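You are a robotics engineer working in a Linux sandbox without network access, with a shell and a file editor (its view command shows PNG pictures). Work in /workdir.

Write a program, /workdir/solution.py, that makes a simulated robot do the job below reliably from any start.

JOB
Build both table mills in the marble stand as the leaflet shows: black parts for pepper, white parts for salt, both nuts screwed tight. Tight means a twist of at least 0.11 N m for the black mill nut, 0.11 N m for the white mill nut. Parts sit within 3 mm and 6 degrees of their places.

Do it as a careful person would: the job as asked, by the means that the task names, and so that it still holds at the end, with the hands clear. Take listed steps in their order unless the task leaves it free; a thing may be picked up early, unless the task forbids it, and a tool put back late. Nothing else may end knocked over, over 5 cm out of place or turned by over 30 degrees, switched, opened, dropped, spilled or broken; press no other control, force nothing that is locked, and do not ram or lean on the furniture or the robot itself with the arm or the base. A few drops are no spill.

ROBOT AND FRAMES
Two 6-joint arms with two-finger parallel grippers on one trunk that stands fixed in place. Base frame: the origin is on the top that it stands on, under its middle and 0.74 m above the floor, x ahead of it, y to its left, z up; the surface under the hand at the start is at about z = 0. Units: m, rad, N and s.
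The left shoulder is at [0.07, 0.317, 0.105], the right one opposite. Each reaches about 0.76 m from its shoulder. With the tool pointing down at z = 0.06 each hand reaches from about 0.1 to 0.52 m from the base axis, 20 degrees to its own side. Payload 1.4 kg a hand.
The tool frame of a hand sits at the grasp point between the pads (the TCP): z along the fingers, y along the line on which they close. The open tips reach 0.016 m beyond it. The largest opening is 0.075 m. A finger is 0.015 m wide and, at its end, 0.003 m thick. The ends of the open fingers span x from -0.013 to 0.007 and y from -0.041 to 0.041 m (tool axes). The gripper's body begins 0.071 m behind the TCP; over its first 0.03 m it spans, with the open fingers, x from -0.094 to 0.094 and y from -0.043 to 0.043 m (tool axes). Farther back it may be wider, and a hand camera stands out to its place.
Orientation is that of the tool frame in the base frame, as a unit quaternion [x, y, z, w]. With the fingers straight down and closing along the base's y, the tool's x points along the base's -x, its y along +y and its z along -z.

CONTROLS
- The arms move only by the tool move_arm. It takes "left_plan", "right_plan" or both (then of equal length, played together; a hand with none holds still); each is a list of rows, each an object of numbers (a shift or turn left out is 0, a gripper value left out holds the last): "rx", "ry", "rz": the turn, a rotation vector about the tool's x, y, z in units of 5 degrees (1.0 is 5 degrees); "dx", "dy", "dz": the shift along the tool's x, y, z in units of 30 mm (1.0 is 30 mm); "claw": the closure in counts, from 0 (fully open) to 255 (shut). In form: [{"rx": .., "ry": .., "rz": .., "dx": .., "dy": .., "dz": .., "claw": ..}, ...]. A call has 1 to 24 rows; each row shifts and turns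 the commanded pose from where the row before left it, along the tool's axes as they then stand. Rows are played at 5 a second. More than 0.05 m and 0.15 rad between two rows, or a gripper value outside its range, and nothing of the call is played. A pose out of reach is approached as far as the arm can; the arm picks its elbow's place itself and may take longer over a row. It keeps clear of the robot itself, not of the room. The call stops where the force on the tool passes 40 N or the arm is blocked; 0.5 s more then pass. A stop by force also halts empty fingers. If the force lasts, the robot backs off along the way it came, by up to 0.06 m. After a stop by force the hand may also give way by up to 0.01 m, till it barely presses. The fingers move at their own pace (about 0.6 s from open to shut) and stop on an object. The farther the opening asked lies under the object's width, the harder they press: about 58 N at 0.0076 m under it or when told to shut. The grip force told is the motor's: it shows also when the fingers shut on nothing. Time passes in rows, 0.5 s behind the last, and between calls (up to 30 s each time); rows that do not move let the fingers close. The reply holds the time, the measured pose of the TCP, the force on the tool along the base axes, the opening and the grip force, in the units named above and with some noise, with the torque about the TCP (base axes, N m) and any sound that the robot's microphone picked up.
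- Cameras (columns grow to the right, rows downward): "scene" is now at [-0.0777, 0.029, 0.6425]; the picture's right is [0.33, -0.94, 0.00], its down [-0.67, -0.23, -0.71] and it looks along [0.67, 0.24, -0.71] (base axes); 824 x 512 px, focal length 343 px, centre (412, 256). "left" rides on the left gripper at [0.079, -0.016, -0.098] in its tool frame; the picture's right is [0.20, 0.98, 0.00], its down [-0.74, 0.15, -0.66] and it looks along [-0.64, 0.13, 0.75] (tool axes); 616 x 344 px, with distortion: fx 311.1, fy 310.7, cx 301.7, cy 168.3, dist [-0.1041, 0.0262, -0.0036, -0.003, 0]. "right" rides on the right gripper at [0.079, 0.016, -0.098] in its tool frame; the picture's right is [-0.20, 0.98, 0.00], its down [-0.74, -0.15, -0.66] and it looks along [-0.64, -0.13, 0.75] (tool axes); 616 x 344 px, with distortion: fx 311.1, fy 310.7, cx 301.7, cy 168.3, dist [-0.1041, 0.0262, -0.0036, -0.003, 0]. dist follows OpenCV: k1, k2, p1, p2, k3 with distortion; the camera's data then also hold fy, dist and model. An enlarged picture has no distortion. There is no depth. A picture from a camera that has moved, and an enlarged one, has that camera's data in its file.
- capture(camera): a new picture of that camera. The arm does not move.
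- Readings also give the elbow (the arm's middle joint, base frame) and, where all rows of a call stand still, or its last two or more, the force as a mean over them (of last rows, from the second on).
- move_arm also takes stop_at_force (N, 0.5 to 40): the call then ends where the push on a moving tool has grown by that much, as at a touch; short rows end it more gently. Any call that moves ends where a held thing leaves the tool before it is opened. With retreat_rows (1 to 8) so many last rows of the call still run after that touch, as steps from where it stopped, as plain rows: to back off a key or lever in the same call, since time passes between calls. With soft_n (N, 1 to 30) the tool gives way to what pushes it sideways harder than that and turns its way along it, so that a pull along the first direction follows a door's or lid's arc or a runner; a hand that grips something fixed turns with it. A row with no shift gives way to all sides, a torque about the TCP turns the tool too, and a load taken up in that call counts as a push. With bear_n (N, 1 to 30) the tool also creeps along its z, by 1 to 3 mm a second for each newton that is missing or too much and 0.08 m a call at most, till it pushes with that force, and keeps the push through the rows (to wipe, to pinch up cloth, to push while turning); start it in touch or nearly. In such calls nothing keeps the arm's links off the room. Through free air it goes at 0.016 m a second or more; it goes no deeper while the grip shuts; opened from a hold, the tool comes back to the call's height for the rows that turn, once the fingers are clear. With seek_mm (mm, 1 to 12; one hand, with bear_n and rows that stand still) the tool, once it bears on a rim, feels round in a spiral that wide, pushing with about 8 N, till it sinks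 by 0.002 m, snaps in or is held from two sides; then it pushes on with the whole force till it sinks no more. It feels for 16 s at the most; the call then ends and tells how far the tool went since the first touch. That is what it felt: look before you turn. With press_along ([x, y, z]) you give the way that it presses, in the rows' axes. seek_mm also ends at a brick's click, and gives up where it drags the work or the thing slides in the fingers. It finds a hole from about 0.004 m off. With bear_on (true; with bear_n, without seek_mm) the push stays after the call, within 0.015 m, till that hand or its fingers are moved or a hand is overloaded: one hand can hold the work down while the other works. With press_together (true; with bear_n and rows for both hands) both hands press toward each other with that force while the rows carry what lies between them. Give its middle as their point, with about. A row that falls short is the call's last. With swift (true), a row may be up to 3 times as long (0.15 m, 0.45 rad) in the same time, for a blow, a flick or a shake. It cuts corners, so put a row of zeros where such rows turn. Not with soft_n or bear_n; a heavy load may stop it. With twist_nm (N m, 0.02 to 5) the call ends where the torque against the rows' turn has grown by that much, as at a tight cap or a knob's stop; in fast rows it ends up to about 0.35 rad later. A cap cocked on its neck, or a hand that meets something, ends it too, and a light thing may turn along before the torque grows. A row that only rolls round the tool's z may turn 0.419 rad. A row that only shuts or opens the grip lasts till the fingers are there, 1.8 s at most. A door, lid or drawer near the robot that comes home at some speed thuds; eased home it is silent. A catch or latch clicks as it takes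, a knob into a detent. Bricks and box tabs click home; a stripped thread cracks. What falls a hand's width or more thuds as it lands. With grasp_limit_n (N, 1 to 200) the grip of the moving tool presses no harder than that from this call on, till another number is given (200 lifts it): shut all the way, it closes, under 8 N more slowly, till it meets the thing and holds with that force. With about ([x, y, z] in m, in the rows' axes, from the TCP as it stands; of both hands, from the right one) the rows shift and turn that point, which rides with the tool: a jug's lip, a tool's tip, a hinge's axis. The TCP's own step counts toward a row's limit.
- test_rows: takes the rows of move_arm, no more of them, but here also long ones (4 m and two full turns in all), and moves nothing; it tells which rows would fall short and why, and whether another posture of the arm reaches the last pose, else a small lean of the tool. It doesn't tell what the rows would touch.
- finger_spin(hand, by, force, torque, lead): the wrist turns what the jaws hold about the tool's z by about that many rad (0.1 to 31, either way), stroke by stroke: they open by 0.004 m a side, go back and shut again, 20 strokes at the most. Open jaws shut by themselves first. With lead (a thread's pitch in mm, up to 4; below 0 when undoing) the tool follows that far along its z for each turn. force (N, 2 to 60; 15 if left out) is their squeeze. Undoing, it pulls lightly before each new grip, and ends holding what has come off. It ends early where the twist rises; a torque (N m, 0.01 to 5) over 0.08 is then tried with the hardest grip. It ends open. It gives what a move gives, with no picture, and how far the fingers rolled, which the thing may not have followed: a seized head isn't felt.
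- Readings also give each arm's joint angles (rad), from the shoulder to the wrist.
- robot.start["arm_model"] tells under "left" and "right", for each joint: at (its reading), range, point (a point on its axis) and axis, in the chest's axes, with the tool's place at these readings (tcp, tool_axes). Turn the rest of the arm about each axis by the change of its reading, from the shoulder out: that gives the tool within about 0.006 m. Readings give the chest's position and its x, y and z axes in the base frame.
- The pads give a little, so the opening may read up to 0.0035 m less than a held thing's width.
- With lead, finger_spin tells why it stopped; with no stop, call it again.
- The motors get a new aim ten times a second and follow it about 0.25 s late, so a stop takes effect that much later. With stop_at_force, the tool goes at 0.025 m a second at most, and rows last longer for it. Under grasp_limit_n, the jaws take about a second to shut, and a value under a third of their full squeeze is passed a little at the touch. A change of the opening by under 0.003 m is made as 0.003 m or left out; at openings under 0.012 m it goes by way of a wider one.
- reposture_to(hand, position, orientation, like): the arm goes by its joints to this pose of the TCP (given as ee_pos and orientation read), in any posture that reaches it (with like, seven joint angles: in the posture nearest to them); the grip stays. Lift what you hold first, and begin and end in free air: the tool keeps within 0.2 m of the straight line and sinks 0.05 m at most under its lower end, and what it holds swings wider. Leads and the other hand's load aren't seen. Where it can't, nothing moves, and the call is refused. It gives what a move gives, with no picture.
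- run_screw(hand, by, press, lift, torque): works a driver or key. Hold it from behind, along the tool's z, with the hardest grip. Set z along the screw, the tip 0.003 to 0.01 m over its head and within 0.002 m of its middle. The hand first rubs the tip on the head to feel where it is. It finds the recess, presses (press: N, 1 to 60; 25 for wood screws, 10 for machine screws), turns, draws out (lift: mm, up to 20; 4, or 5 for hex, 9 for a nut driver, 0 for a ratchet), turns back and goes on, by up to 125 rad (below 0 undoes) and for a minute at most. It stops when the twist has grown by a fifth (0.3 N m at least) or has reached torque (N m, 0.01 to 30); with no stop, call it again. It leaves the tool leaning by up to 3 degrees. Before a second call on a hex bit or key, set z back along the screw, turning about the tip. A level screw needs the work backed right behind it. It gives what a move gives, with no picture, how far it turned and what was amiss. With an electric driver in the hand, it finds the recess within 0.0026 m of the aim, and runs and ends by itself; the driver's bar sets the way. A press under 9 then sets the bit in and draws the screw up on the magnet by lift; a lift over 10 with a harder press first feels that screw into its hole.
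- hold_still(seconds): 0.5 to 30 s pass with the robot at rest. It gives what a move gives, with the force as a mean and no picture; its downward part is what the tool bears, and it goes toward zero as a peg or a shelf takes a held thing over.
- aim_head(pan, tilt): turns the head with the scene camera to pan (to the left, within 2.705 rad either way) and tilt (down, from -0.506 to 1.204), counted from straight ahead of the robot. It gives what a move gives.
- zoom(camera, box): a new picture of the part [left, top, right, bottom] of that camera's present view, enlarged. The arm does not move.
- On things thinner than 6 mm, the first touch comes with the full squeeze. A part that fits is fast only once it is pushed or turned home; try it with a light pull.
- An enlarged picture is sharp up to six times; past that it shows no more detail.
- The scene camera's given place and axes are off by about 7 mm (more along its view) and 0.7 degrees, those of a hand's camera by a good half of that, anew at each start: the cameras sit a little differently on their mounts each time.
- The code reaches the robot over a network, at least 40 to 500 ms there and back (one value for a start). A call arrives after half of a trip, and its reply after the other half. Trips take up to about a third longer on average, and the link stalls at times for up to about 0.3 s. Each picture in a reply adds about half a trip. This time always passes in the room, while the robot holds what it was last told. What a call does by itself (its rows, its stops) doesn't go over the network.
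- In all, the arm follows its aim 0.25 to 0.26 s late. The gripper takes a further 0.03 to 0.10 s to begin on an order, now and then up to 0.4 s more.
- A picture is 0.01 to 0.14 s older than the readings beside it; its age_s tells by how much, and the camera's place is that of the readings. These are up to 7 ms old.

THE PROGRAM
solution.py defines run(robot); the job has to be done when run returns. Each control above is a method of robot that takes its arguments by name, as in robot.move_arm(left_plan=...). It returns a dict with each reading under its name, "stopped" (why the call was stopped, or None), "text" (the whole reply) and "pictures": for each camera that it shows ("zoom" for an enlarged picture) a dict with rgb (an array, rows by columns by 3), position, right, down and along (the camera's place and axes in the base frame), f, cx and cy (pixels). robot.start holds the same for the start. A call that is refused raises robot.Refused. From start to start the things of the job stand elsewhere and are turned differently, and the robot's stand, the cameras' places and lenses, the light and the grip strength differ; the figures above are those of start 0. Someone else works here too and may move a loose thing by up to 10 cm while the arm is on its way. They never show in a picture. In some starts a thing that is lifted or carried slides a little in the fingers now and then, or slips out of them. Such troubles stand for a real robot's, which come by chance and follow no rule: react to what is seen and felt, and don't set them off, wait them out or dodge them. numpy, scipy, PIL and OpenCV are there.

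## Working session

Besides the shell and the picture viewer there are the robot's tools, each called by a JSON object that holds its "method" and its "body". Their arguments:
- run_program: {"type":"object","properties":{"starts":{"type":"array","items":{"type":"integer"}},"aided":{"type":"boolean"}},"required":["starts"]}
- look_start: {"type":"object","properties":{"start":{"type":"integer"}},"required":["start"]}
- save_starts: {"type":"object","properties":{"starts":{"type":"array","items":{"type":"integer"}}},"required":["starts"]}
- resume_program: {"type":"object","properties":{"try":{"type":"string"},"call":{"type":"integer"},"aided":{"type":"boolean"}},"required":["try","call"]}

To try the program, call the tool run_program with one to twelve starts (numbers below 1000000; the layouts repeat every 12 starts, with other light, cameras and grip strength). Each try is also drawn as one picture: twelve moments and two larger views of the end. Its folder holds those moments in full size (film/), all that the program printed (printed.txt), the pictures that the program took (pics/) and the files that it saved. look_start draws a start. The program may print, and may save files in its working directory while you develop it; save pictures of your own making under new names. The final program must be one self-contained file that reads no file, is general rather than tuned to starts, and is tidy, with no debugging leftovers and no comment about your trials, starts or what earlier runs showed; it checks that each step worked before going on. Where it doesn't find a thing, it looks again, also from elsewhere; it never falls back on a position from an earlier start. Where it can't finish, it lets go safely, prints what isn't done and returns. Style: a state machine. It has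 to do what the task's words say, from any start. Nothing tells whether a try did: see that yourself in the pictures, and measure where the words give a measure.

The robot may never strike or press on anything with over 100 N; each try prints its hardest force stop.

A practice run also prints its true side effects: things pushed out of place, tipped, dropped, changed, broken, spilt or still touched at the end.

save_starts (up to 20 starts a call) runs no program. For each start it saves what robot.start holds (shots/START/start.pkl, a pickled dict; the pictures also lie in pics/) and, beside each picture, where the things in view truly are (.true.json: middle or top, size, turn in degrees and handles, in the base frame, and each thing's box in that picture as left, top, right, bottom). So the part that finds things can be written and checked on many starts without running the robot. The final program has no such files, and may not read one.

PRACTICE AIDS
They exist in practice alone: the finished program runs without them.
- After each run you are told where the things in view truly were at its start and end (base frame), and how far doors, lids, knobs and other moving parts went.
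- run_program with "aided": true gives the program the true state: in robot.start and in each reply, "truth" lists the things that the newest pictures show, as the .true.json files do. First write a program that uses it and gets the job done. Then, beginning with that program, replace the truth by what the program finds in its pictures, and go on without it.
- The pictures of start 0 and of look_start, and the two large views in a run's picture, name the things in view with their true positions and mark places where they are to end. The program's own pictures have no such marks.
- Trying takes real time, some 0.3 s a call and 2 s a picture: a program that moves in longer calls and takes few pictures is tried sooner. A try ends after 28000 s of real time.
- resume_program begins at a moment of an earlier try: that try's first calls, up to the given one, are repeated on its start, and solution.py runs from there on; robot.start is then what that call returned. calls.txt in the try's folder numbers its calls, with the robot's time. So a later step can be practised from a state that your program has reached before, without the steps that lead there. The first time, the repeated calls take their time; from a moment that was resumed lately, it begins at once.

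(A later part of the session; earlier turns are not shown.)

```bash
cd /workdir/dev; cat p7_scout.py p8_pick.py
```

```text
# ---------------------------------------------------------------------------------- looking about

def steep(points, eye):
    return unit(eye - points)[..., 2] > 0.67


class Scout:
    """Keeps the world up to date."""

    def __init__(self, crew):
        self.crew, self.world = crew, crew.world
        self.last_glance = self.blind = self.lost_at = None
        self.mistaken = []      # Things that a close look did not bear out

    def credible(self, thing):
        return not any(thing.kind == other.kind and norm(thing.middle - other.middle) < 0.015 for other in self.mistaken)

    def survey(self):
        """Looks over the whole table with the head camera."""
        world, head = self.world, self.crew.head
        top = TopView(head, 3)
        arms = [arm.body(0.85) for arm in self.crew.arms]
        world.room = world.room or find_room(top)
        find_stand(top, world, arms)
        survey = Survey(head, top, world, arms, 0.01, self.credible)
        world.board = find_board(top, head, survey.hidden) or world.board
        screens = survey.screens + [(thing.shape, thing.pose) for thing in world.loose if thing.kind == "jar"]
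        kept = [thing for thing in world.loose if thing.hidden(screens, top.eye)]
        found = survey.run(less(world.wanted(), kept + [arm.load for arm in self.crew.arms if arm.load]))
        same = {new: old for new in found for old in world.loose if old.tries and norm(new.middle - old.middle) < 0.012}
        world.loose = [same.get(thing, thing) for thing in found] + [thing for thing in kept if not thing.among(found)]
        world.clutter = survey.clutter(kept)
        cells = np.stack(grid(np.arange(0, 0.7, 0.015), np.arange(-0.5, 0.8, 0.015), [0.008]), axis=1)
        cells = cells[world.within_reach(cells) & (clearance(world.furniture() + [world.MAST], cells[:, None], 0.0) > 0.004)]
        odd = (clearance(world.clutter, cells[:, None], 0.0) < 0) & (top.sample(np.float32(survey.other_job), top.project(cells)) < 0.5)
        self.blind = cells[odd | ~survey.covers(cells)]
        self.last_glance = self.glance()

    def glance(self):
        arms = [arm.body(1.2) for arm in self.crew.arms]
        return TopView(self.crew.head, 1), arms, list(self.world.loose)

    def unchanged(self):
        """Whether a glance shows the table as it was, but for what the arms did since."""
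        (before, arms_before, things), (now, arms, _) = self.last_glance, self.glance()
        taken = [(thing.shape, thing.pose) for thing in things if thing not in self.world.loose]
        mills = [(drum(36, 165), Pose(mill.well)) for mill in self.world.mills]
        expected = now.shadow(arms_before + arms + taken + mills + self.world.room, 14)
        changed = opened(np.abs(now.foreign - before.foreign) > 0.5, disc(3)) & ~expected
        self.last_glance = now, arms, list(self.world.loose)
        return not changed.any()

    def outlook(self, arm, worth):
        """The posture from which a hand's camera looks steeply down on the most of the blind cells, and their worth."""
        planner = self.crew.planner(arm, WIDEST)
        q = self.crew.chance.uniform((-1.9, -0.8, 0.7, 0.5, -1.1, -1.95), (1.9, 1.1, 2.2, 1.45, 1.1, 1.95), (6000, 6))
        p, R = arm.chain.links(q)[:2]
        eyes = p + R @ arm.camera.place
        fit = ((R @ arm.camera.sight)[:, 2] < -0.7) & (eyes[:, 2] > 0.2) & (eyes[:, 2] < 0.45)
        fit[fit] = np.minimum(*planner.room(q[fit])) > 0.03
        q, p, R, eyes = q[fit], p[fit], R[fit], eyes[fit]
        framed = arm.camera.frames((self.blind - p[:, None]) @ R) & steep(self.blind, eyes[:, None])
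        views = []
        for i in np.argsort(-(framed @ worth))[:30]:
            cells = self.blind[framed[i]]
            hidden = np.any([shape.hides(pose, cells, eyes[i]) for shape, pose in self.world.furniture()], axis=0)
            views.append((worth[framed[i]] @ ~hidden, q[i], arm))
        return max(views, key=lambda view: view[0])

    def search(self):
        """Looks with a hand's camera at what no camera has seen yet, first near where a part was lost; tells whether any such is left."""
        crew, world = self.crew, self.world
        worth = np.exp(-(norm(self.blind - world.stand.p) / 0.45) ** 2)
        worth += 10 * np.exp(-(norm((self.blind - self.lost_at)[:, :2]) / 0.12) ** 2) if self.lost_at is not None else 0
        gain, posture, arm = max((self.outlook(arm, worth) for arm in crew.arms), key=lambda view: view[0])
        if gain < 0.8:
            return False
        arm.open(WIDEST)
        crew.travel(arm, posture)
        top = TopView(arm.camera, 2)
        survey = Survey(arm.camera, top, world, crew.left.screens(arm.camera) + crew.right.screens(arm.camera), 0.06, self.credible)
        survey.known = world.loose
        for thing in survey.run(less(world.wanted(), world.loose)):
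            thing.rough = True
            world.loose.append(thing)
        looked_at = arm.camera.frames(arm.pose.local(self.blind)) & (crew.chance.random(len(self.blind)) < 0.5)
        self.blind = self.blind[~(steep(self.blind, top.eye) & (survey.covers(self.blind) | looked_at))]
        return True

# ---------------------------------------------------------------------------------- picking and putting down

HOLDS = {"jar": 0.076, "spring": 0.011, "ring": 0.012, "cone": 0.009, "crown": 0.025, "nut": 0.005}  # fingertips' height
TOPPLES = {"jar": 0.25, "spring": 0.55, "ring": 0.8, "cone": 0.5, "crown": 0.65, "nut": 0.8}   # tilts that it rights itself from
GRIP_FORCE = 30
# Heights of a part's underside over the well's floor: where it may catch on its way in, each with the
# play that it has there; and where it is let go.
GATES = {"jar": [(0.014, 1.2 * MM)], "spring": [(0.148, 1.5 * MM), (0.140, 0.7 * MM)],
         "ring": [(0.148, 4 * MM), (0.102, 0.95 * MM)], "cone": [(0.148, 1.5 * MM), (0.140, 0.6 * MM)],
         "crown": [(0.148, 4 * MM), (0.103, 1.2 * MM), (0.096, 0.7 * MM)], "nut": [(0.149, 1.2 * MM)]}
HOVERS = {kind: gates[0][0] + 0.025 for kind, gates in GATES.items()}
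RELEASES = {"jar": 0.0, "spring": 0.112, "ring": 0.096, "cone": 0.120, "crown": 0.090, "nut": 0.146}


class Gone(Trouble):
    """A part is not where it was thought to be."""


def table_leans(kind):
    """The leans at which the hand can bring a part down on the table."""
    return np.arange(-0.5, {"jar": 1.21, "crown": 0.76}.get(kind, 0.66), 0.05)


class Picker:
    """Takes parts off the table and puts them down again."""

    BACK = 0.08     # how far behind a grasp the hand stops for its first look
    STROKE = 0.055  # of a push

    def __init__(self, crew):
        self.crew, self.world = crew, crew.world

    def leans_over(self, mill, kind, leans):
        """Which of these leans let the left hand bring a part over its mill."""
        yaw, lean = grid(TURNS, leans)
        R = pointing(yaw, lean)
        tips = mill.well + UP * (HOLDS[kind] + HOVERS[kind])
        slack = self.crew.left.chain.solve(tips - R @ TIPS, R)[1].reshape(len(TURNS), -1)
        return (slack > 0.15).sum(axis=0) >= (7 if kind == "nut" else 3)

    def planner_for(self, arm, thing, opening):
        floor = thing.middle[2] - thing.rest_height
        return self.crew.planner(arm, opening, without=(thing, BOARD if floor > 0.005 else None, STAND if floor > 0.02 else None)), floor

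    @staticmethod
    def unseen(arm, thing, p, R, solids):
        """For each pose of the tool, the share of the part that is hidden from the hand's camera."""
        eyes = p + R @ arm.camera.place
        return np.mean([np.any([shape.hides(pose, eyes, point) for shape, pose in solids], axis=0)
                        for point in thing.middle + circle(0, 0, 0.003, thing.shape.radius + 0.003)[:40:10]], axis=0)

    def grasp(self, arm, thing, mill):
        """The cost and the tool's pose of this arm's best grasp, one that fits the part in or serves toward it."""
        shape, kind, axis = thing.shape, thing.kind, thing.pose.axis
        planner, floor = self.planner_for(arm, thing, thing.opening)
        yaws = bearing(axis) + vec(0, np.pi) if thing.lying else TURNS + self.crew.chance.uniform(0, 0.17)
        leans = np.arange(0.5 if kind == "jar" else 0.1, 0.66, 0.05) if thing.upright else np.arange(-0.5, 0.66, 0.05)
        yaw, lean = grid(yaws, leans)
        R = pointing(yaw, lean)
        if thing.upright:
            tips = thing.pose.on_axis(HOLDS[kind])
            direct = np.tile(self.leans_over(mill, kind, leans), len(yaws)) & (arm is self.crew.left)
            cost = np.abs(lean - 0.35) + 1.5 * ~direct
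        else:
            tips = at_height(thing.middle, floor + min(HOLDS[kind], HOLDS["nut"] if shape.height < 0.03 else 1))
            if thing.lying:
                depth = np.clip((shape.radius - 0.001 - 0.008 * np.abs(np.sin(lean))) / np.cos(lean), 0, 0.012)
                tips = thing.pose.on_axis(min(shape.height / 2, 0.065)) + R[..., 2] * depth[:, None]
            up = -np.einsum("nij,i->nj", R, axis)
            wanted = np.arctan2(up[:, 0], up[:, 2])[:, None] + np.pi * np.arange(1 + shape.reversible)
            cost = 3 * np.abs(wrap(wanted[..., None] - table_leans(kind))).min(axis=(1, 2))
        p = tips - R @ TIPS
        ways = [p - R[..., 2] * back for back in np.linspace(0, self.BACK, 5)] + [p + UP * 0.03]
        q, slack, room = planner.judge(np.stack(ways, axis=1), R[:, None], floor)
        cost = cost + 2 * sum(self.unseen(arm, thing, ways[k], R, planner.solids) for k in (0, 4))
        cost += planner.discomfort(slack, room) + 0.25 * np.abs(q[:, 0, 5]) + self.crew.chance.uniform(0, 0.1 + thing.tries, len(p))
        cost[room < -0.003] = np.inf
        best = np.argmin(cost)
        return cost[best], Pose(p[best], R[best])

    def choose(self, things, mill):
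        """The arm, the part and the grasp that promise the least trouble; no grasp if none is free."""
        for spare in (0.02, 0.012):
            for thing in things:
                thing.opening = min(2 * thing.shape.radius + spare, WIDEST)
            options = [(*self.grasp(arm, thing, mill), arm, thing) for thing in things for arm in self.crew.arms]
            cost, grasp, arm, thing = min(options, key=lambda option: option[0] + option[3].tries - option[3].score)
            if np.isfinite(cost):
                return arm, thing, grasp
        return arm, thing, None

    def push(self, arm, thing):
        """The cost, the first pose and the stroke of the push with shut fingers that best gets a part into the open."""
        planner, floor = self.planner_for(arm, thing, 0.0)
        ways = np.array([level(angle) for angle in TURNS[::2]])
        path = thing.middle + ways[:, None] * np.linspace(0, self.STROKE, 6)[:, None]
        space = clearance(planner.solids, path[:, :, None], thing.shape.radius, most=0.06)
        ways, gain = (values[space.min(axis=1) > min(space[0, 0], 0.002) - 0.001] for values in (ways, space[:, -1]))
        if not len(ways):
            return np.inf, None, None
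        number = self.crew.chance.integers(len(ways), size=2000)
        yaw, lean, gap, aside = self.crew.chance.uniform((-np.pi, -0.45, 0.008, -0.4), (np.pi, 0.65, 0.02, 0.4), (2000, 4)).T
        way, R = ways[number], pointing(yaw, lean)
        gap += ((thing.middle - thing.pose.point(thing.shape.corners)) @ way.T).max(axis=0)
        p = at_height(thing.middle, floor + 0.006) - way * gap[:, None] + np.cross(UP, way) * aside[:, None] * thing.shape.radius - R @ TIPS
        stations = [p - R[..., 2] * back for back in (self.BACK, 0.04, 0.02)] + [p + way * self.STROKE * t for t in (0, 0.3, 0.7, 1)]
        q, slack, room = planner.judge(np.stack(stations, axis=1), R[:, None], floor)
        on_part = clearance([(thing.shape, thing.pose)], *planner.chain.balls(q[:, :4], planner.carried)).min(axis=1)
        cost = planner.discomfort(slack, room) - 40 * gain[number] + 2 * np.abs(aside) + 4 * self.unseen(arm, thing, stations[0], R, planner.solids)
        cost += 4 * np.sum(way * unit(thing.middle - self.crew.left.chain.base), axis=1) * (norm(thing.middle - self.crew.left.chain.base) - 0.33)
        cost[(room < -0.003) | (on_part < 0)] = np.inf
        best = np.argmin(cost)
        return cost[best], Pose(p[best], R[best]), way[best] * self.STROKE

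    def shove(self, thing):
        """Pushes a part out of a place where no grasp gets at it."""
        cost, start, stroke, arm = min(((*self.push(arm, thing), arm) for arm in self.crew.arms), key=lambda option: option[0])
        if not np.isfinite(cost):
            raise Trouble(f"neither hand can get at the {thing}")
        seen = self.find(arm, thing, start)
        if seen is None:
            return
        start = start.shifted(seen.middle - thing.middle)
        arm.open(0.0)
        arm.settle(start.shifted(-start.axis * 0.03), 0.002)
        if not arm.slide(start, step=0.005, stop_at_force=12):
            arm.slide(start.shifted(stroke), step=0.004, stop_at_force=12)
        arm.slide(arm.pose.shifted(-arm.pose.axis * 0.06), step=0.01)
        self.world.replace(thing, Thing(thing.kind, thing.colour, thing.pose.shifted(0.7 * stroke)))

    def look(self, arm, shape, guess, spread, tilt, others=()):
        view = arm.camera.look(guess.point(shape.corners), 1.5 * spread + 0.003)
        return Fit(view, shape, guess, spread, tilt, screens=arm.fingers() + list(others)).run()

    def recognise(self, arm, thing):
        """Finds the part from where the hand waits; it may be of a like kind, or lie otherwise than was thought."""
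        doubt = 0.024 if thing.rough else 0.013
        view = arm.camera.look(thing.pose.point(thing.shape.corners), 3 * doubt)
        first = Fit(view, thing.shape, thing.pose, lopsided(thing.middle - view.eye, doubt / 2, doubt), 0.07, arm.fingers()).run(4)
        view = arm.camera.look(first.pose.point(thing.shape.corners), 0.012 + thing.shape.radius / 2)
        middle = first.pose.on_axis(thing.shape.height / 2)
        screens = arm.fingers() + [(shape, pose.shifted(middle - thing.middle)) for shape, pose in self.world.furniture()]
        kinds = next(kinds for kinds in Spot.KINDS.values() if thing.kind in kinds)
        fits = [(thing.kind, Fit(view, thing.shape, first.pose, 0.003, 0.04, screens).run())]
        large, spread = thing.shape.radius > 0.02, lopsided(middle - view.eye, 0.005, 0.004)
        for lying in (False, True):
            if fits[0][1].score > (0.65 if large else 0.8) and lying and not thing.lying:
                break
            for kind in [thing.kind] if lying or large else kinds:
                for axis, height in stances(kind, lying):
                    point = view.on_plane(view.project(middle), middle[2] - thing.rest_height + height)
                    guess = Pose.along(point - axis * SHAPES[kind].height / 2, axis)
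                    fits.append((kind, Fit(view, SHAPES[kind], guess, spread, vec(0.07, 0.07, 0.2), screens).run(1)))
        self.fits = fits
        kind, fit = max(fits, key=lambda entry: entry[1].evidence)
        if fit.score < 0.55 or fit.share < 0.45:
            raise Gone(f"the {thing} is not where it was seen")
        return Thing(kind, colour_of(fit), fit.pose, fit.score)

    def find(self, arm, thing, goal):
        """Looks at the part from just behind the goal. If it differs from what was known, notes that and gives None."""
        arm.open(thing.opening)
        waiting = goal.shifted(-goal.axis * self.BACK)
        self.crew.travel(arm, arm.chain.solve(waiting.p, waiting.R)[0])
        seen = self.recognise(arm, thing)
        if seen.shape.reversible and seen.pose.axis @ thing.pose.axis < 0:
            seen.pose = Pose.along(seen.pose.on_axis(seen.shape.height), -seen.pose.axis)
        if str(seen) == str(thing) and angle_between(seen.pose.axis, thing.pose.axis) < 0.4 and norm(seen.middle - thing.middle) < 0.02:
            return seen
        self.world.replace(thing, seen)
        return None

    def pick(self, arm, thing, grasp):
        """Goes to the part and takes it; tells whether it did."""
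        thing.tries += 0.3
        seen = self.find(arm, thing, grasp)
        if seen is None:
            return False
        turn = turn_onto(thing.pose.axis, seen.pose.axis)
        grip = grasp.turned(turn, thing.middle).shifted(seen.middle - thing.middle).inverse() * seen.pose
        self.close_in(arm, thing, seen.pose, grip)
        self.world.loose.remove(thing)
        arm.slide(arm.pose.shifted(UP * 0.03), step=0.008)
        arm.check_load()
        arm.review_grip()
        return True

    def close_in(self, arm, thing, pose, grip, screens=()):
        """Steers the open hand, by its camera, until the part lies in it as `grip` says, and shuts it."""
        for back in (0.035, 0.012, 0.0, 0.0, 0.0):
            goal = pose * grip.inverse()
            touched = arm.slide(goal.shifted(-goal.axis * back), step=0.008 if back else 0.004, stop_at_force=None if back > 0.02 else 12)
            fit = self.look(arm, thing.shape, pose, 0.005 if back > 0.02 else 0.003, 0.02, screens)
            if fit.score < 0.45:
                raise Trouble(f"the {thing} was lost from sight")
            pose = fit.pose
            miss = norm(arm.pose.local(pose.on_axis(thing.shape.height / 2)) - grip.on_axis(thing.shape.height / 2))
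            if not back and miss < (0.003 if touched else 0.0013):
                break
        if miss > 0.005:
            raise Trouble(f"the fingers did not get round the {thing}")
        arm.take(thing, pose, GRIP_FORCE)

    def put_down(self, arm):
        """Stands the held part, as upright as the hand can, on a free spot that suits the left hand."""
        thing, world = arm.load, self.world
        shape, grip = thing.shape, arm.grip
        spots = np.stack(grid(np.arange(0.16, 0.5, 0.02), np.arange(-0.16, 0.6, 0.02), [0.012]), axis=1)
        reach = norm((spots - self.crew.left.chain.base)[:, :2])
        space = clearance(world.solids(), spots[:, None], shape.radius, most=0.07)
        merit = space - 0.2 * np.abs(reach - 0.33) - 0.05 * norm(spots - arm.pose.p)
        merit[(space < 0.02) | (reach < 0.2) | (reach > 0.5) | (norm(spots - arm.chain.base) > 0.58)] = -1
        order = np.argsort(-merit)[:60:3]
        leans = table_leans(thing.kind)
        heights = pointing(0.0, leans)[:, 2] @ grip.axis
        leans = leans[np.argsort(-(np.abs(heights) if shape.reversible else heights))[:4]]
        number, yaw, lean = grid(order, TURNS[::2], leans)
        R = pointing(yaw, lean)
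        axis = R @ grip.axis
        tilt = np.arccos(np.abs(axis[:, 2]) if shape.reversible else axis[:, 2])
        outward = np.sum(unit(axis * vec(1, 1, 0)) * unit(spots[number] - self.crew.left.chain.base), axis=1)
        cost = 4 * tilt - 20 * merit[number] + np.where(tilt > TOPPLES[thing.kind], 3 - outward, 0)
        p = spots[number] - R @ grip.on_axis(shape.height / 2)
        p[:, 2] = -(grip.point(shape.corners) @ R[:, 2].T).min(axis=0)
        ways = np.stack([p, p + UP * 0.025, p - R[..., 2] * 0.06], axis=1)
        planner = self.crew.planner(arm, thing.opening)
        q, slack, room = planner.judge(ways, R[:, None])
        cost += planner.discomfort(slack, room) + 0.25 * np.abs(q[:, 0, 5])
        best = np.argmin(cost)
        if room[best] < 0:
            raise Trouble(f"there is no free spot for the {thing}")
        self.crew.travel(arm, q[best, 1])
        arm.settle(Pose(p[best] + UP * 0.014, R[best]), 0.002)
        arm.slide(Pose(p[best] - UP * 0.016, R[best]), step=0.002, stop_at_force=6)
        thing.pose = arm.pose * grip
        arm.let_go()
        arm.slide(arm.pose.shifted(-arm.pose.axis * 0.06), step=0.01)
        world.replace(None, thing)
```

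```bash
cd /workdir/dev; cat p9_fit.py
```

```text
# ---------------------------------------------------------------------------------- fitting parts in

class Gauge:
    """Tells where a part is in its mill's frame. Each camera measures well across its line of sight."""

    def __init__(self, crew, mill, kind):
        self.crew, self.arm, self.mill, self.kind, self.part = crew, crew.left, mill, kind, SHAPES[kind]
        self.key = 0.044 if kind == "crown" else 0.0        # the height on the part that has to meet its mate
        self.cameras, self.seen, self.place = [self.arm.camera], {}, None
        self.frame = Pose(mill.well)                        # the mill, in the left arm's readings
        self.neighbours = [(other.shape, Pose(other.well - mill.well)) for other in crew.world.mills if other.parts and other is not mill]
        if kind == "jar":
            place = crew.world.stand.shifted(-mill.well)
            self.base = Block(place.point(STAND.corners) / MM, [(place.point(line) / MM, weight) for line, weight in STAND.lines])
            self.span, self.marks = (-0.02, 0.02), np.array(circle(0, 0, 0.01, 0.05))
        else:
            self.base = mill.shapes[STEPS.index(kind) - 1]
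            self.span, self.marks = (0.02, 0.16), np.array(circle(0, 0, 0.07, 0.028) + circle(0, 0, 0.15, 0.02))

    def expected(self):
        return self.frame.inverse() * self.arm.pose * self.arm.grip

    def fingers(self, place):
        """The left fingers for a camera that sees the mill at `place`."""
        return [(shape, place * self.frame.inverse() * pose) for shape, pose in self.arm.fingers()]

    def screens(self, camera, place):
        """What may hide mill or part from this camera, which sees the mill at `place`."""
        return [(shape, place * pose) for shape, pose in self.neighbours] + [self.arm.body(0.7)] * (camera is self.crew.head)

    def fit_mill(self, camera, part, close, guesses):
        """Fits the mill, in a picture that also holds the part, by guesses of (pose, spread, tilt) until one does well."""
        place, spread, _ = guesses[0]
        part = place * part
        marks = [part.on_axis(-0.025), part.on_axis(0.028), place.on_axis(GATES[self.kind][0][0] - 0.02)] if close else place.point(self.marks)
        view = camera.look(np.vstack([marks, part.point(self.part.corners)]), 2 * np.max(spread))
        screens = self.screens(camera, place) + self.fingers(place) + [(self.part, part)]
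        best = None
        for guess in guesses:
            if best is None or best.score < 0.75:
                fit = Fit(view, self.base, *guess, screens, self.span).run()
                best = fit if best is None or fit.score > best.score + 0.06 else best
        return best

    def find_mill(self, camera, expected):
        """The fit of the mill for this camera. At first sight, a camera errs most in where it points."""
        own, well = camera is self.arm.camera, Pose(self.mill.well)
        guesses = [(self.frame if own else self.seen.get(camera.name), 0.003, 0.015)]
        if camera.name not in self.seen:
            fit = self.fit_mill(camera, expected(), False, [(well, 0.014, 0.06)])
            height, eye = np.mean(self.span), fit.view.eye
            aimed = well.turned(turn_onto(well.on_axis(height) - eye, fit.pose.on_axis(height) - eye), eye)
            guesses = [(aimed, lopsided(aimed.p - eye, 0.006, 0.003), lopsided(aimed.p - eye, 0.05, 0.02))] * (not own) + [(fit.pose, 0.003, 0.015)]
            self.frame = fit.pose if own else self.frame
        if own or camera.name not in self.seen:
            fit = self.fit_mill(camera, expected(), False, guesses)
            self.seen[camera.name] = fit.pose
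        if not own:
            place = self.seen[camera.name]
            fit = self.fit_mill(camera, expected(), self.kind != "jar", [(place, vec(0.002, 0.002, rise), 0.004) for rise in (0.0004, 0.003)])
        if fit.score < 0.42:
            del self.seen[camera.name]
            return None
        self.seen[camera.name] = fit.pose
        self.frame = fit.pose if own else self.frame
        return fit

    def find_hand(self, camera, base, spread):
        """Where the mill would be, going by the left fingers in the picture of another camera."""
        tool = base.pose * self.frame.inverse() * self.arm.pose
        shape = finger_pair(1 if tool.local(base.view.eye)[1] > 0 else -1, self.arm.opening)
        screens = self.screens(camera, base.pose) + [(self.base, base.pose), (self.part, base.pose * self.expected())]
        fit = self.hand = Fit(base.view, shape, tool, spread, 0.015, screens).run()
        return fit.pose * tool.inverse() * base.pose if fit.score > 0.5 else base.pose

    def find_part(self, camera, base, guess, sights, held):
        """Fits the part in the mill's picture; near the line on which another camera saw it, if one did."""
        shape, spread, tilt = (self.part, 0.008, 0.1) if self.kind == "jar" else (self.part, 0.003, 0.04)
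        for pose, eye, _ in sights[:1]:
            guess, spread, tilt = pose, lopsided(base.pose.R @ (pose.p - eye), 0.003, 0.001), 0.03
            if self.kind == "spring" and held:
                shape, spread = SPRING_END, spread + lopsided(base.pose.axis, 0.0015, 0.0)
        hand = self.find_hand(camera, base, spread) if held and self.kind != "jar" else base.pose
        screens = self.screens(camera, base.pose) + self.fingers(hand) + [(self.base, base.pose)]
        fit = Fit(base.view, shape, hand * guess, spread, tilt, screens).run()
        return fit if fit.score > (0.36 if shape is SPRING_END else 0.42) else None

    def read(self, resting=None):
        """The part's pose: of the held part, or of one that should be `resting` at this height."""
        arm, sights, held = self.arm, [], resting is None
        expected = self.expected if held else lambda: Pose(UP * resting)
        for camera in self.cameras:
            holder = held and camera is arm.camera
            if camera is arm.camera and self.kind == "jar":
                if held:
                    arm.review_grip()
                continue
            base = self.find_mill(camera, expected)
            part = base and (arm.review_grip([(self.base, base.pose)]) if holder else self.find_part(camera, base, expected(), sights, held))
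            if part:
                sights.append((base.pose.inverse() * part.pose, base.pose.local(base.view.eye), min(base.score, part.score)))
            self.log(camera, base, part)
        if not sights:
            raise Gone(f"the {self.kind} is not seen at the {self.mill}")
        pose = self.place = self.fuse(sights, expected(), 0.004 if held else 0.0005 if self.kind == "nut" else 0.0015)
        if held:
            part = arm.pose * arm.grip
            self.frame = Pose.along(part.p, self.frame.R @ (expected().axis + UP - pose.axis))
            self.frame = self.frame.shifted(part.on_axis(self.key) - self.frame.point(pose.on_axis(self.key)))
        return pose

    def log(self, *a):
        pass

    def fuse(self, sights, prior, play):
        """Joins the cameras' poses, each weighed by what it can tell, with a prior that has `play` sideways."""
        weights = [np.diag(1 / vec(play, play, 0.006) ** 2)], [np.eye(3) / 0.06 ** 2]
        values = [prior.on_axis(self.key)], [prior.axis]
        for pose, eye, score in sights:
            distance, way = norm(pose.p - eye), unit(pose.on_axis(self.key) - eye)
            along, sideways = np.outer(way, way), np.outer(*[unit(np.cross(way, UP))] * 2)
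            weights[0].append(score ** 2 * ((np.eye(3) - along) / (0.00015 + 0.0005 * distance) ** 2 + along / (0.015 * distance) ** 2))
            weights[1].append(score ** 2 * (sideways / 0.01 ** 2 + (np.eye(3) - sideways) / 0.04 ** 2))
            values[0].append(pose.on_axis(self.key))
            values[1].append(pose.axis)
        point, axis = (np.linalg.solve(sum(W), sum(w @ v for w, v in zip(W, V))) for W, V in zip(weights, values))
        return Pose.along(point - unit(axis) * self.key, unit(axis))

    @property
    def spot(self):
        """How far off the mill's axis the part was last seen."""
        return at_height(self.place.on_axis(self.key), 0)

    def tool_for(self, height, spot):
        """The tool's pose that brings the held part squarely to this height."""
        held = self.arm.pose * self.arm.grip
        turn, key = turn_onto(held.axis, self.frame.axis), held.on_axis(self.key)
        turn *= np.clip(1 - 0.012 / (norm(turn) + 1e-9), 0, 1)
        return self.arm.pose.turned(turn, key).shifted(spot + UP * (height + self.key) - self.frame.local(key))


class Aim:
    """Where a mill's axis lies in a gauge's readings, which are a little off; each try at a gate tells more."""

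    SPOTS = np.stack(grid(*[np.linspace(-4, 4, 33) * MM] * 2, [0.0]), axis=1)

    def __init__(self):
        self.belief = (1 + (norm(self.SPOTS) / (1.6 * MM)) ** 2) ** -2.5

    def chances(self, spots, play):
        """Of getting through from each of these spots, for each place that the axis may have."""
        return 0.5 + 0.5 * np.tanh((play - cdist(spots, self.SPOTS)) / (0.5 * MM))

    def best(self, play):
        return self.SPOTS[np.argmax(self.chances(self.SPOTS, play) @ self.belief)]

    def note(self, spot, play, passed):
        chance = self.chances(spot[None], play)[0]
        self.belief *= 0.15 + (chance if passed else 1 - chance)


class Fitter:
    """Fits the part in the left hand into its mill, and screws nuts down."""

    PUSH = 0.0055       # how far past a gate a part is told to go
    SAFE = 20           # N; the force that stops a part's moves over a mill
    SWING = 1.6         # of one stroke at a nut
    NUT_HOLD, NUT_OPENING = 0.007, 0.04

    def __init__(self, crew):
        self.crew, self.world, self.arm = crew, crew.world, crew.left

    def berth(self, mill, kind, grip):
        """A posture that holds a part, gripped like this, over its mill; None if there is none."""
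        if grip.axis[2] > -0.7:
            return None
        spins = TURNS + self.crew.chance.uniform(0, 0.17)
        stations = [(HOVERS[kind], 0.0), (GATES[kind][0][0], 0.0), (RELEASES[kind] + 0.003, 0.0)]
        stations += [(SEATS[kind], -self.SWING * share) for share in (0.33, 0.67, 1.0)] * (kind == "nut")
        upright = Pose.along(np.zeros(3), grip.axis).R.T
        R = np.array([[rot(UP * (spin + swing)) @ upright for _, swing in stations] for spin in spins])
        p = mill.well + np.array([UP * height for height, _ in stations]) - R @ grip.p
        planner = self.crew.planner(self.arm, 2 * SHAPES[kind].radius + 0.02, without=(mill, STAND))
        q, slack, room = planner.judge(p, R)
        cost = planner.discomfort(slack, room) + 0.5 * np.abs(q[:, 0, 5] + q[:, -1, 5])
        if kind == "jar":
            cost += 1.5 * planner.hiding(q[:, 1], mill.well + circle(0, 0, 0.014, 0.04)[::4], self.crew.head.whole.eye)
        else:
            cost += 0.8 * unit(R[:, 0] @ self.arm.camera.sight * vec(1, 1, 0))[:, 1] ** 2     # the right camera looks along y
        return q[np.argmin(cost), 0] if room[np.argmin(cost)] > 0 else None

    def approach(self, mill, kind, posture):
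        """Brings the left hand over a mill, and the right hand's camera to where it sees the mill from the side."""
        crew, jar = self.crew, kind == "jar"
        crew.travel(self.arm, posture)
        gauge = Gauge(crew, mill, kind)
        heights = (0.1, 0.125, 0.148, 0.155 + SHAPES[kind].height / 2)
        points = mill.well + (circle(0, 0, 0.014, 0.03)[:40:5] if jar else [(0.02 * (-1) ** i, 0, z) for i, z in enumerate(heights)])
        screens = self.world.solids(without=(mill, STAND)) + [self.arm.body(0.5)]
        screens += [(drum(18, 160), Pose(other.well)) for other in self.world.mills if other.parts and other is not mill]
        partner = crew.head.whole.eye if jar else self.arm.pose.point(self.arm.camera.place)
        posture = crew.planner(crew.right, WIDEST).vantage(points, screens, (0.25, 0.4, 0.55) if jar else (0.6, 0.75, 0.9), partner)
        if posture is not None:
            crew.right.open(WIDEST)
            crew.travel(crew.right, posture)
            gauge.cameras.append(crew.right.camera)
        if posture is None or jar:
            gauge.cameras.append(crew.head)
        return gauge

    def hover(self, mill, kind, height):
        """Opens the left hand; gives a posture over the mill from which it could grip this part at this height of it."""
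        self.arm.open(2 * SHAPES[kind].radius + 0.02)
        for lean in (0.35, 0.45, 0.55, 0.65)[kind == "jar":]:
            posture = self.berth(mill, kind, tips_at(UP * height, pointing(0.0, lean)).inverse())
            if posture is not None:
                return posture
        raise Trouble(f"the left hand cannot get at the {kind} of the {mill}")

    def move_part(self, gauge, height, aim):
        """Moves the part to this height and toward the aim; a small miss only in part, as the joints stick and slip."""
        miss = gauge.spot - aim
        self.arm.slide(gauge.tool_for(height, aim + 0.3 * miss * (norm(miss) < 0.0025)), step=0.006, stop_at_force=self.SAFE)
        self.arm.check_load()
        gauge.read()

    def align(self, gauge, gate, aim, play):
        """Brings the part in line just over a gate, sinking a little with each correction."""
        tolerance = max(0.8 * play, 0.9 * MM)
        for clear in (0.011, 0.008, 0.006, 0.005, 0.004, 0.004, 0.004, None):
            miss, tilt, over = norm(gauge.spot - aim), angle_between(gauge.place.axis, UP), gauge.place.p[2] - gate
            if max(miss / tolerance, tilt / 0.035) < (1 if clear else 2.5) and 0.001 < over < 0.009:
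                return
            if clear:
                self.move_part(gauge, gate + np.clip(over, 0.004, clear), aim)
        raise Trouble(f"the {gauge.kind} does not come in line with the {gauge.mill}")

    def peck(self, gauge, rise, shift, sink):
        """Lifts the part, shifts it and pushes it down, by steps from where the arm was told to be; tells whether the force stopped that."""
        steps = [UP * rise * t for t in (0, 0.5, 1)] + [shift + UP * (rise - sink * t) for t in (0, 0, 0.4, 0.7, 1)]
        stopped = self.arm.play(self.arm.rows([self.arm.pose.shifted(step) for step in steps]), stop_at_force=self.SAFE)
        self.arm.check_load()
        gauge.read()
        return stopped

    def pass_gate(self, gauge, gate, play, aim):
        """Tries the part at a gate with short pushes, each time where it most likely gets through."""
        for _ in range(4):
            self.align(gauge, gate, aim.best(play), play)
            if play > 3 * MM:
                return
            rise, sink = 0.0, gauge.place.p[2] - gate + self.PUSH
            for _ in range(4):
                stopped = self.peck(gauge, rise, 0.8 * (aim.best(play) - gauge.spot), sink)
                passed = gauge.place.p[2] < gate - 0.002
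                aim.note(gauge.spot, play, passed)
                if passed:
                    return
                if stopped:
                    break
                rise = sink = self.PUSH + 0.004
            self.lift(gauge, 0.005 + self.PUSH * (not stopped))
        raise Trouble(f"the {gauge.kind} keeps catching on the {gauge.mill}")

    def lift(self, gauge, rise):
        self.arm.slide(self.arm.pose.shifted(UP * rise), step=0.004)
        gauge.read()

    def insert(self, gauge):
        """Takes the part through its gates and down to where it is let go, the higher the more it has slid up in the fingers."""
        kind, aim, height = gauge.kind, Aim(), gauge.read().p[2]
        for gate, play in GATES[kind]:
            if gate < height + 0.003:
                self.pass_gate(gauge, gate, play, aim)
        slid = np.clip(HOLDS[kind] - self.arm.grip.local(TIPS)[2], 0, 0.005) * (kind in ("spring", "cone"))
        if gauge.place.p[2] > RELEASES[kind] + slid + 0.0015:
            self.arm.slide(gauge.tool_for(RELEASES[kind] + slid - 0.001, (gauge.spot + aim.best(play)) / 2), step=0.004, stop_at_force=12)

    def fit_in(self, gauge):
        arm, kind = self.arm, gauge.kind
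        self.insert(gauge)
        if kind == "nut":
            self.start_thread(gauge)
        arm.let_go()
        gauge.mill.add(kind)
        if kind != "nut":
            arm.slide(arm.pose.shifted(-arm.pose.axis * 0.05), step=0.008)

    @staticmethod
    def seated(gauge):
        """Whether the part that was let go sits in its place."""
        low, high = SEATS[gauge.kind], RELEASES["nut"] if gauge.kind == "nut" else SEATS[gauge.kind]
        place = gauge.read(resting=high)
        return low - 0.004 < place.p[2] < high + 0.003 and norm(place.p[:2]) < 0.004 and angle_between(place.axis, UP) < 0.1

    def arc(self, frame, angle, step):
        """The poses that turn the hand about the mill's axis."""
        return [self.arm.pose.turned(frame.axis * turn, frame.p) for turn in np.linspace(0, angle, int(abs(angle) / step) + 2)]

    def pressed_stroke(self, frame, press, twist):
        """Presses the held nut along the mill's axis and turns it; tells whether the twist stopped that at once."""
        arm, before = self.arm, self.arm.pose
        down = [float(v) for v in -frame.axis @ arm.pose.R]
        stopped = arm.play(arm.rows([arm.pose] * 5 + self.arc(frame, -self.SWING, 0.085)), bear_n=press, press_along=down, twist_nm=twist)
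        if not stopped:
            arm.slide(arm.pose.shifted(UP * press * 0.4 * MM))
        self.turned = norm(rotvec_of(arm.pose.R @ before.R.T))
        return stopped and self.turned < 0.35

    def start_thread(self, gauge):
        """Turns the nut onto its thread, and tries it with a light pull."""
        self.pressed_stroke(gauge.frame, 5, 0.3)
        self.arm.check_load()
        self.arm.slide(self.arm.pose.shifted(UP * 0.004), step=0.002, stop_at_force=10)
        if gauge.read().p[2] > RELEASES["nut"] + 0.0015:
            raise Trouble(f"the nut did not take the thread of the {gauge.mill}")
        self.arm.slide(self.arm.pose.shifted(-UP * 0.003), step=0.002, stop_at_force=8)

    def aim_at_nut(self, gauge, height, axes):
        """Sets the open fingers round the nut; tells how high the nut is."""
        for _ in range(5):
            height = gauge.read(resting=height).p[2]
            goal = tips_at(gauge.frame.on_axis(height + self.NUT_HOLD), axes)
            miss = norm(goal.p - self.arm.pose.p)
            if miss > 0.0015:
                self.arm.slide(goal, step=0.005, stop_at_force=12 if miss > 0.004 else None)
            if miss < 0.004 and norm(goal.p - self.arm.pose.p) < 0.002:
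                return height
        raise Trouble(f"the fingers do not get round the nut of the {gauge.mill}")

    def screw(self, mill):
        """Runs the nut down with light strokes; then presses, so that the jar holds, and turns till the twist rises."""
        self.crew.travel(self.arm, self.hover(mill, "nut", self.NUT_HOLD))
        arm, gauge = self.arm, Gauge(self.crew, mill, "nut")
        arm.open(self.NUT_OPENING)
        heights = [gauge.read(resting=RELEASES["nut"] - 0.003).p[2]]
        axes = rot(turn_onto(UP, gauge.frame.axis)) @ arm.pose.R
        heights.append(self.aim_at_nut(gauge, heights[-1], axes))
        while heights[-1] > SEATS["nut"] + 0.0011 and (len(heights) < 8 or heights[-1] < heights[-7] - 0.0005):
            arc = self.arc(gauge.frame, -self.SWING, 0.146)
            arm.play([arm.claw_row(0.0), *arm.rows(arc), arm.claw_row(self.NUT_OPENING), *arm.rows(arc[::-1])], grasp_limit_n=GRIP_FORCE)
            self.report(heights[-1], False, False)
            heights.append(self.aim_at_nut(gauge, heights[-1], axes))
        stops, nut = 0, Thing("nut", mill.colour, Pose(mill.well))
        for press in np.minimum(np.linspace(13, 25, 30), 19):
            arm.take(nut, gauge.frame * Pose(UP * heights[-1]), GRIP_FORCE + 10)
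            stops = stops + 1 if self.pressed_stroke(gauge.frame, press, 0.33) else 0
            self.report(heights[-1], press, stops)
            arm.open(self.NUT_OPENING)
            arm.load = None
            if stops == 2:
                if heights[-1] > SEATS["nut"] + 0.002:
                    raise Trouble(f"the nut of the {mill} jams above its seat")
                arm.slide(arm.pose.shifted(0.04 * UP - 0.02 * arm.pose.axis), step=0.01)
                mill.tight = True
                return
            back = rotvec_of(axes @ arm.pose.R.T) @ gauge.frame.axis
            lift = UP * max(0.0, heights[-1] + self.NUT_HOLD + 0.002 - gauge.frame.local(arm.pose.point(TIPS))[2])
            arm.play(arm.rows([arm.pose] + [pose.shifted(lift) for pose in self.arc(gauge.frame, back, 0.146)]))
            heights.append(self.aim_at_nut(gauge, heights[-1], axes))
        raise Trouble(f"the nut of the {mill} does not get tight")

    def report(self, *a):
        pass
```

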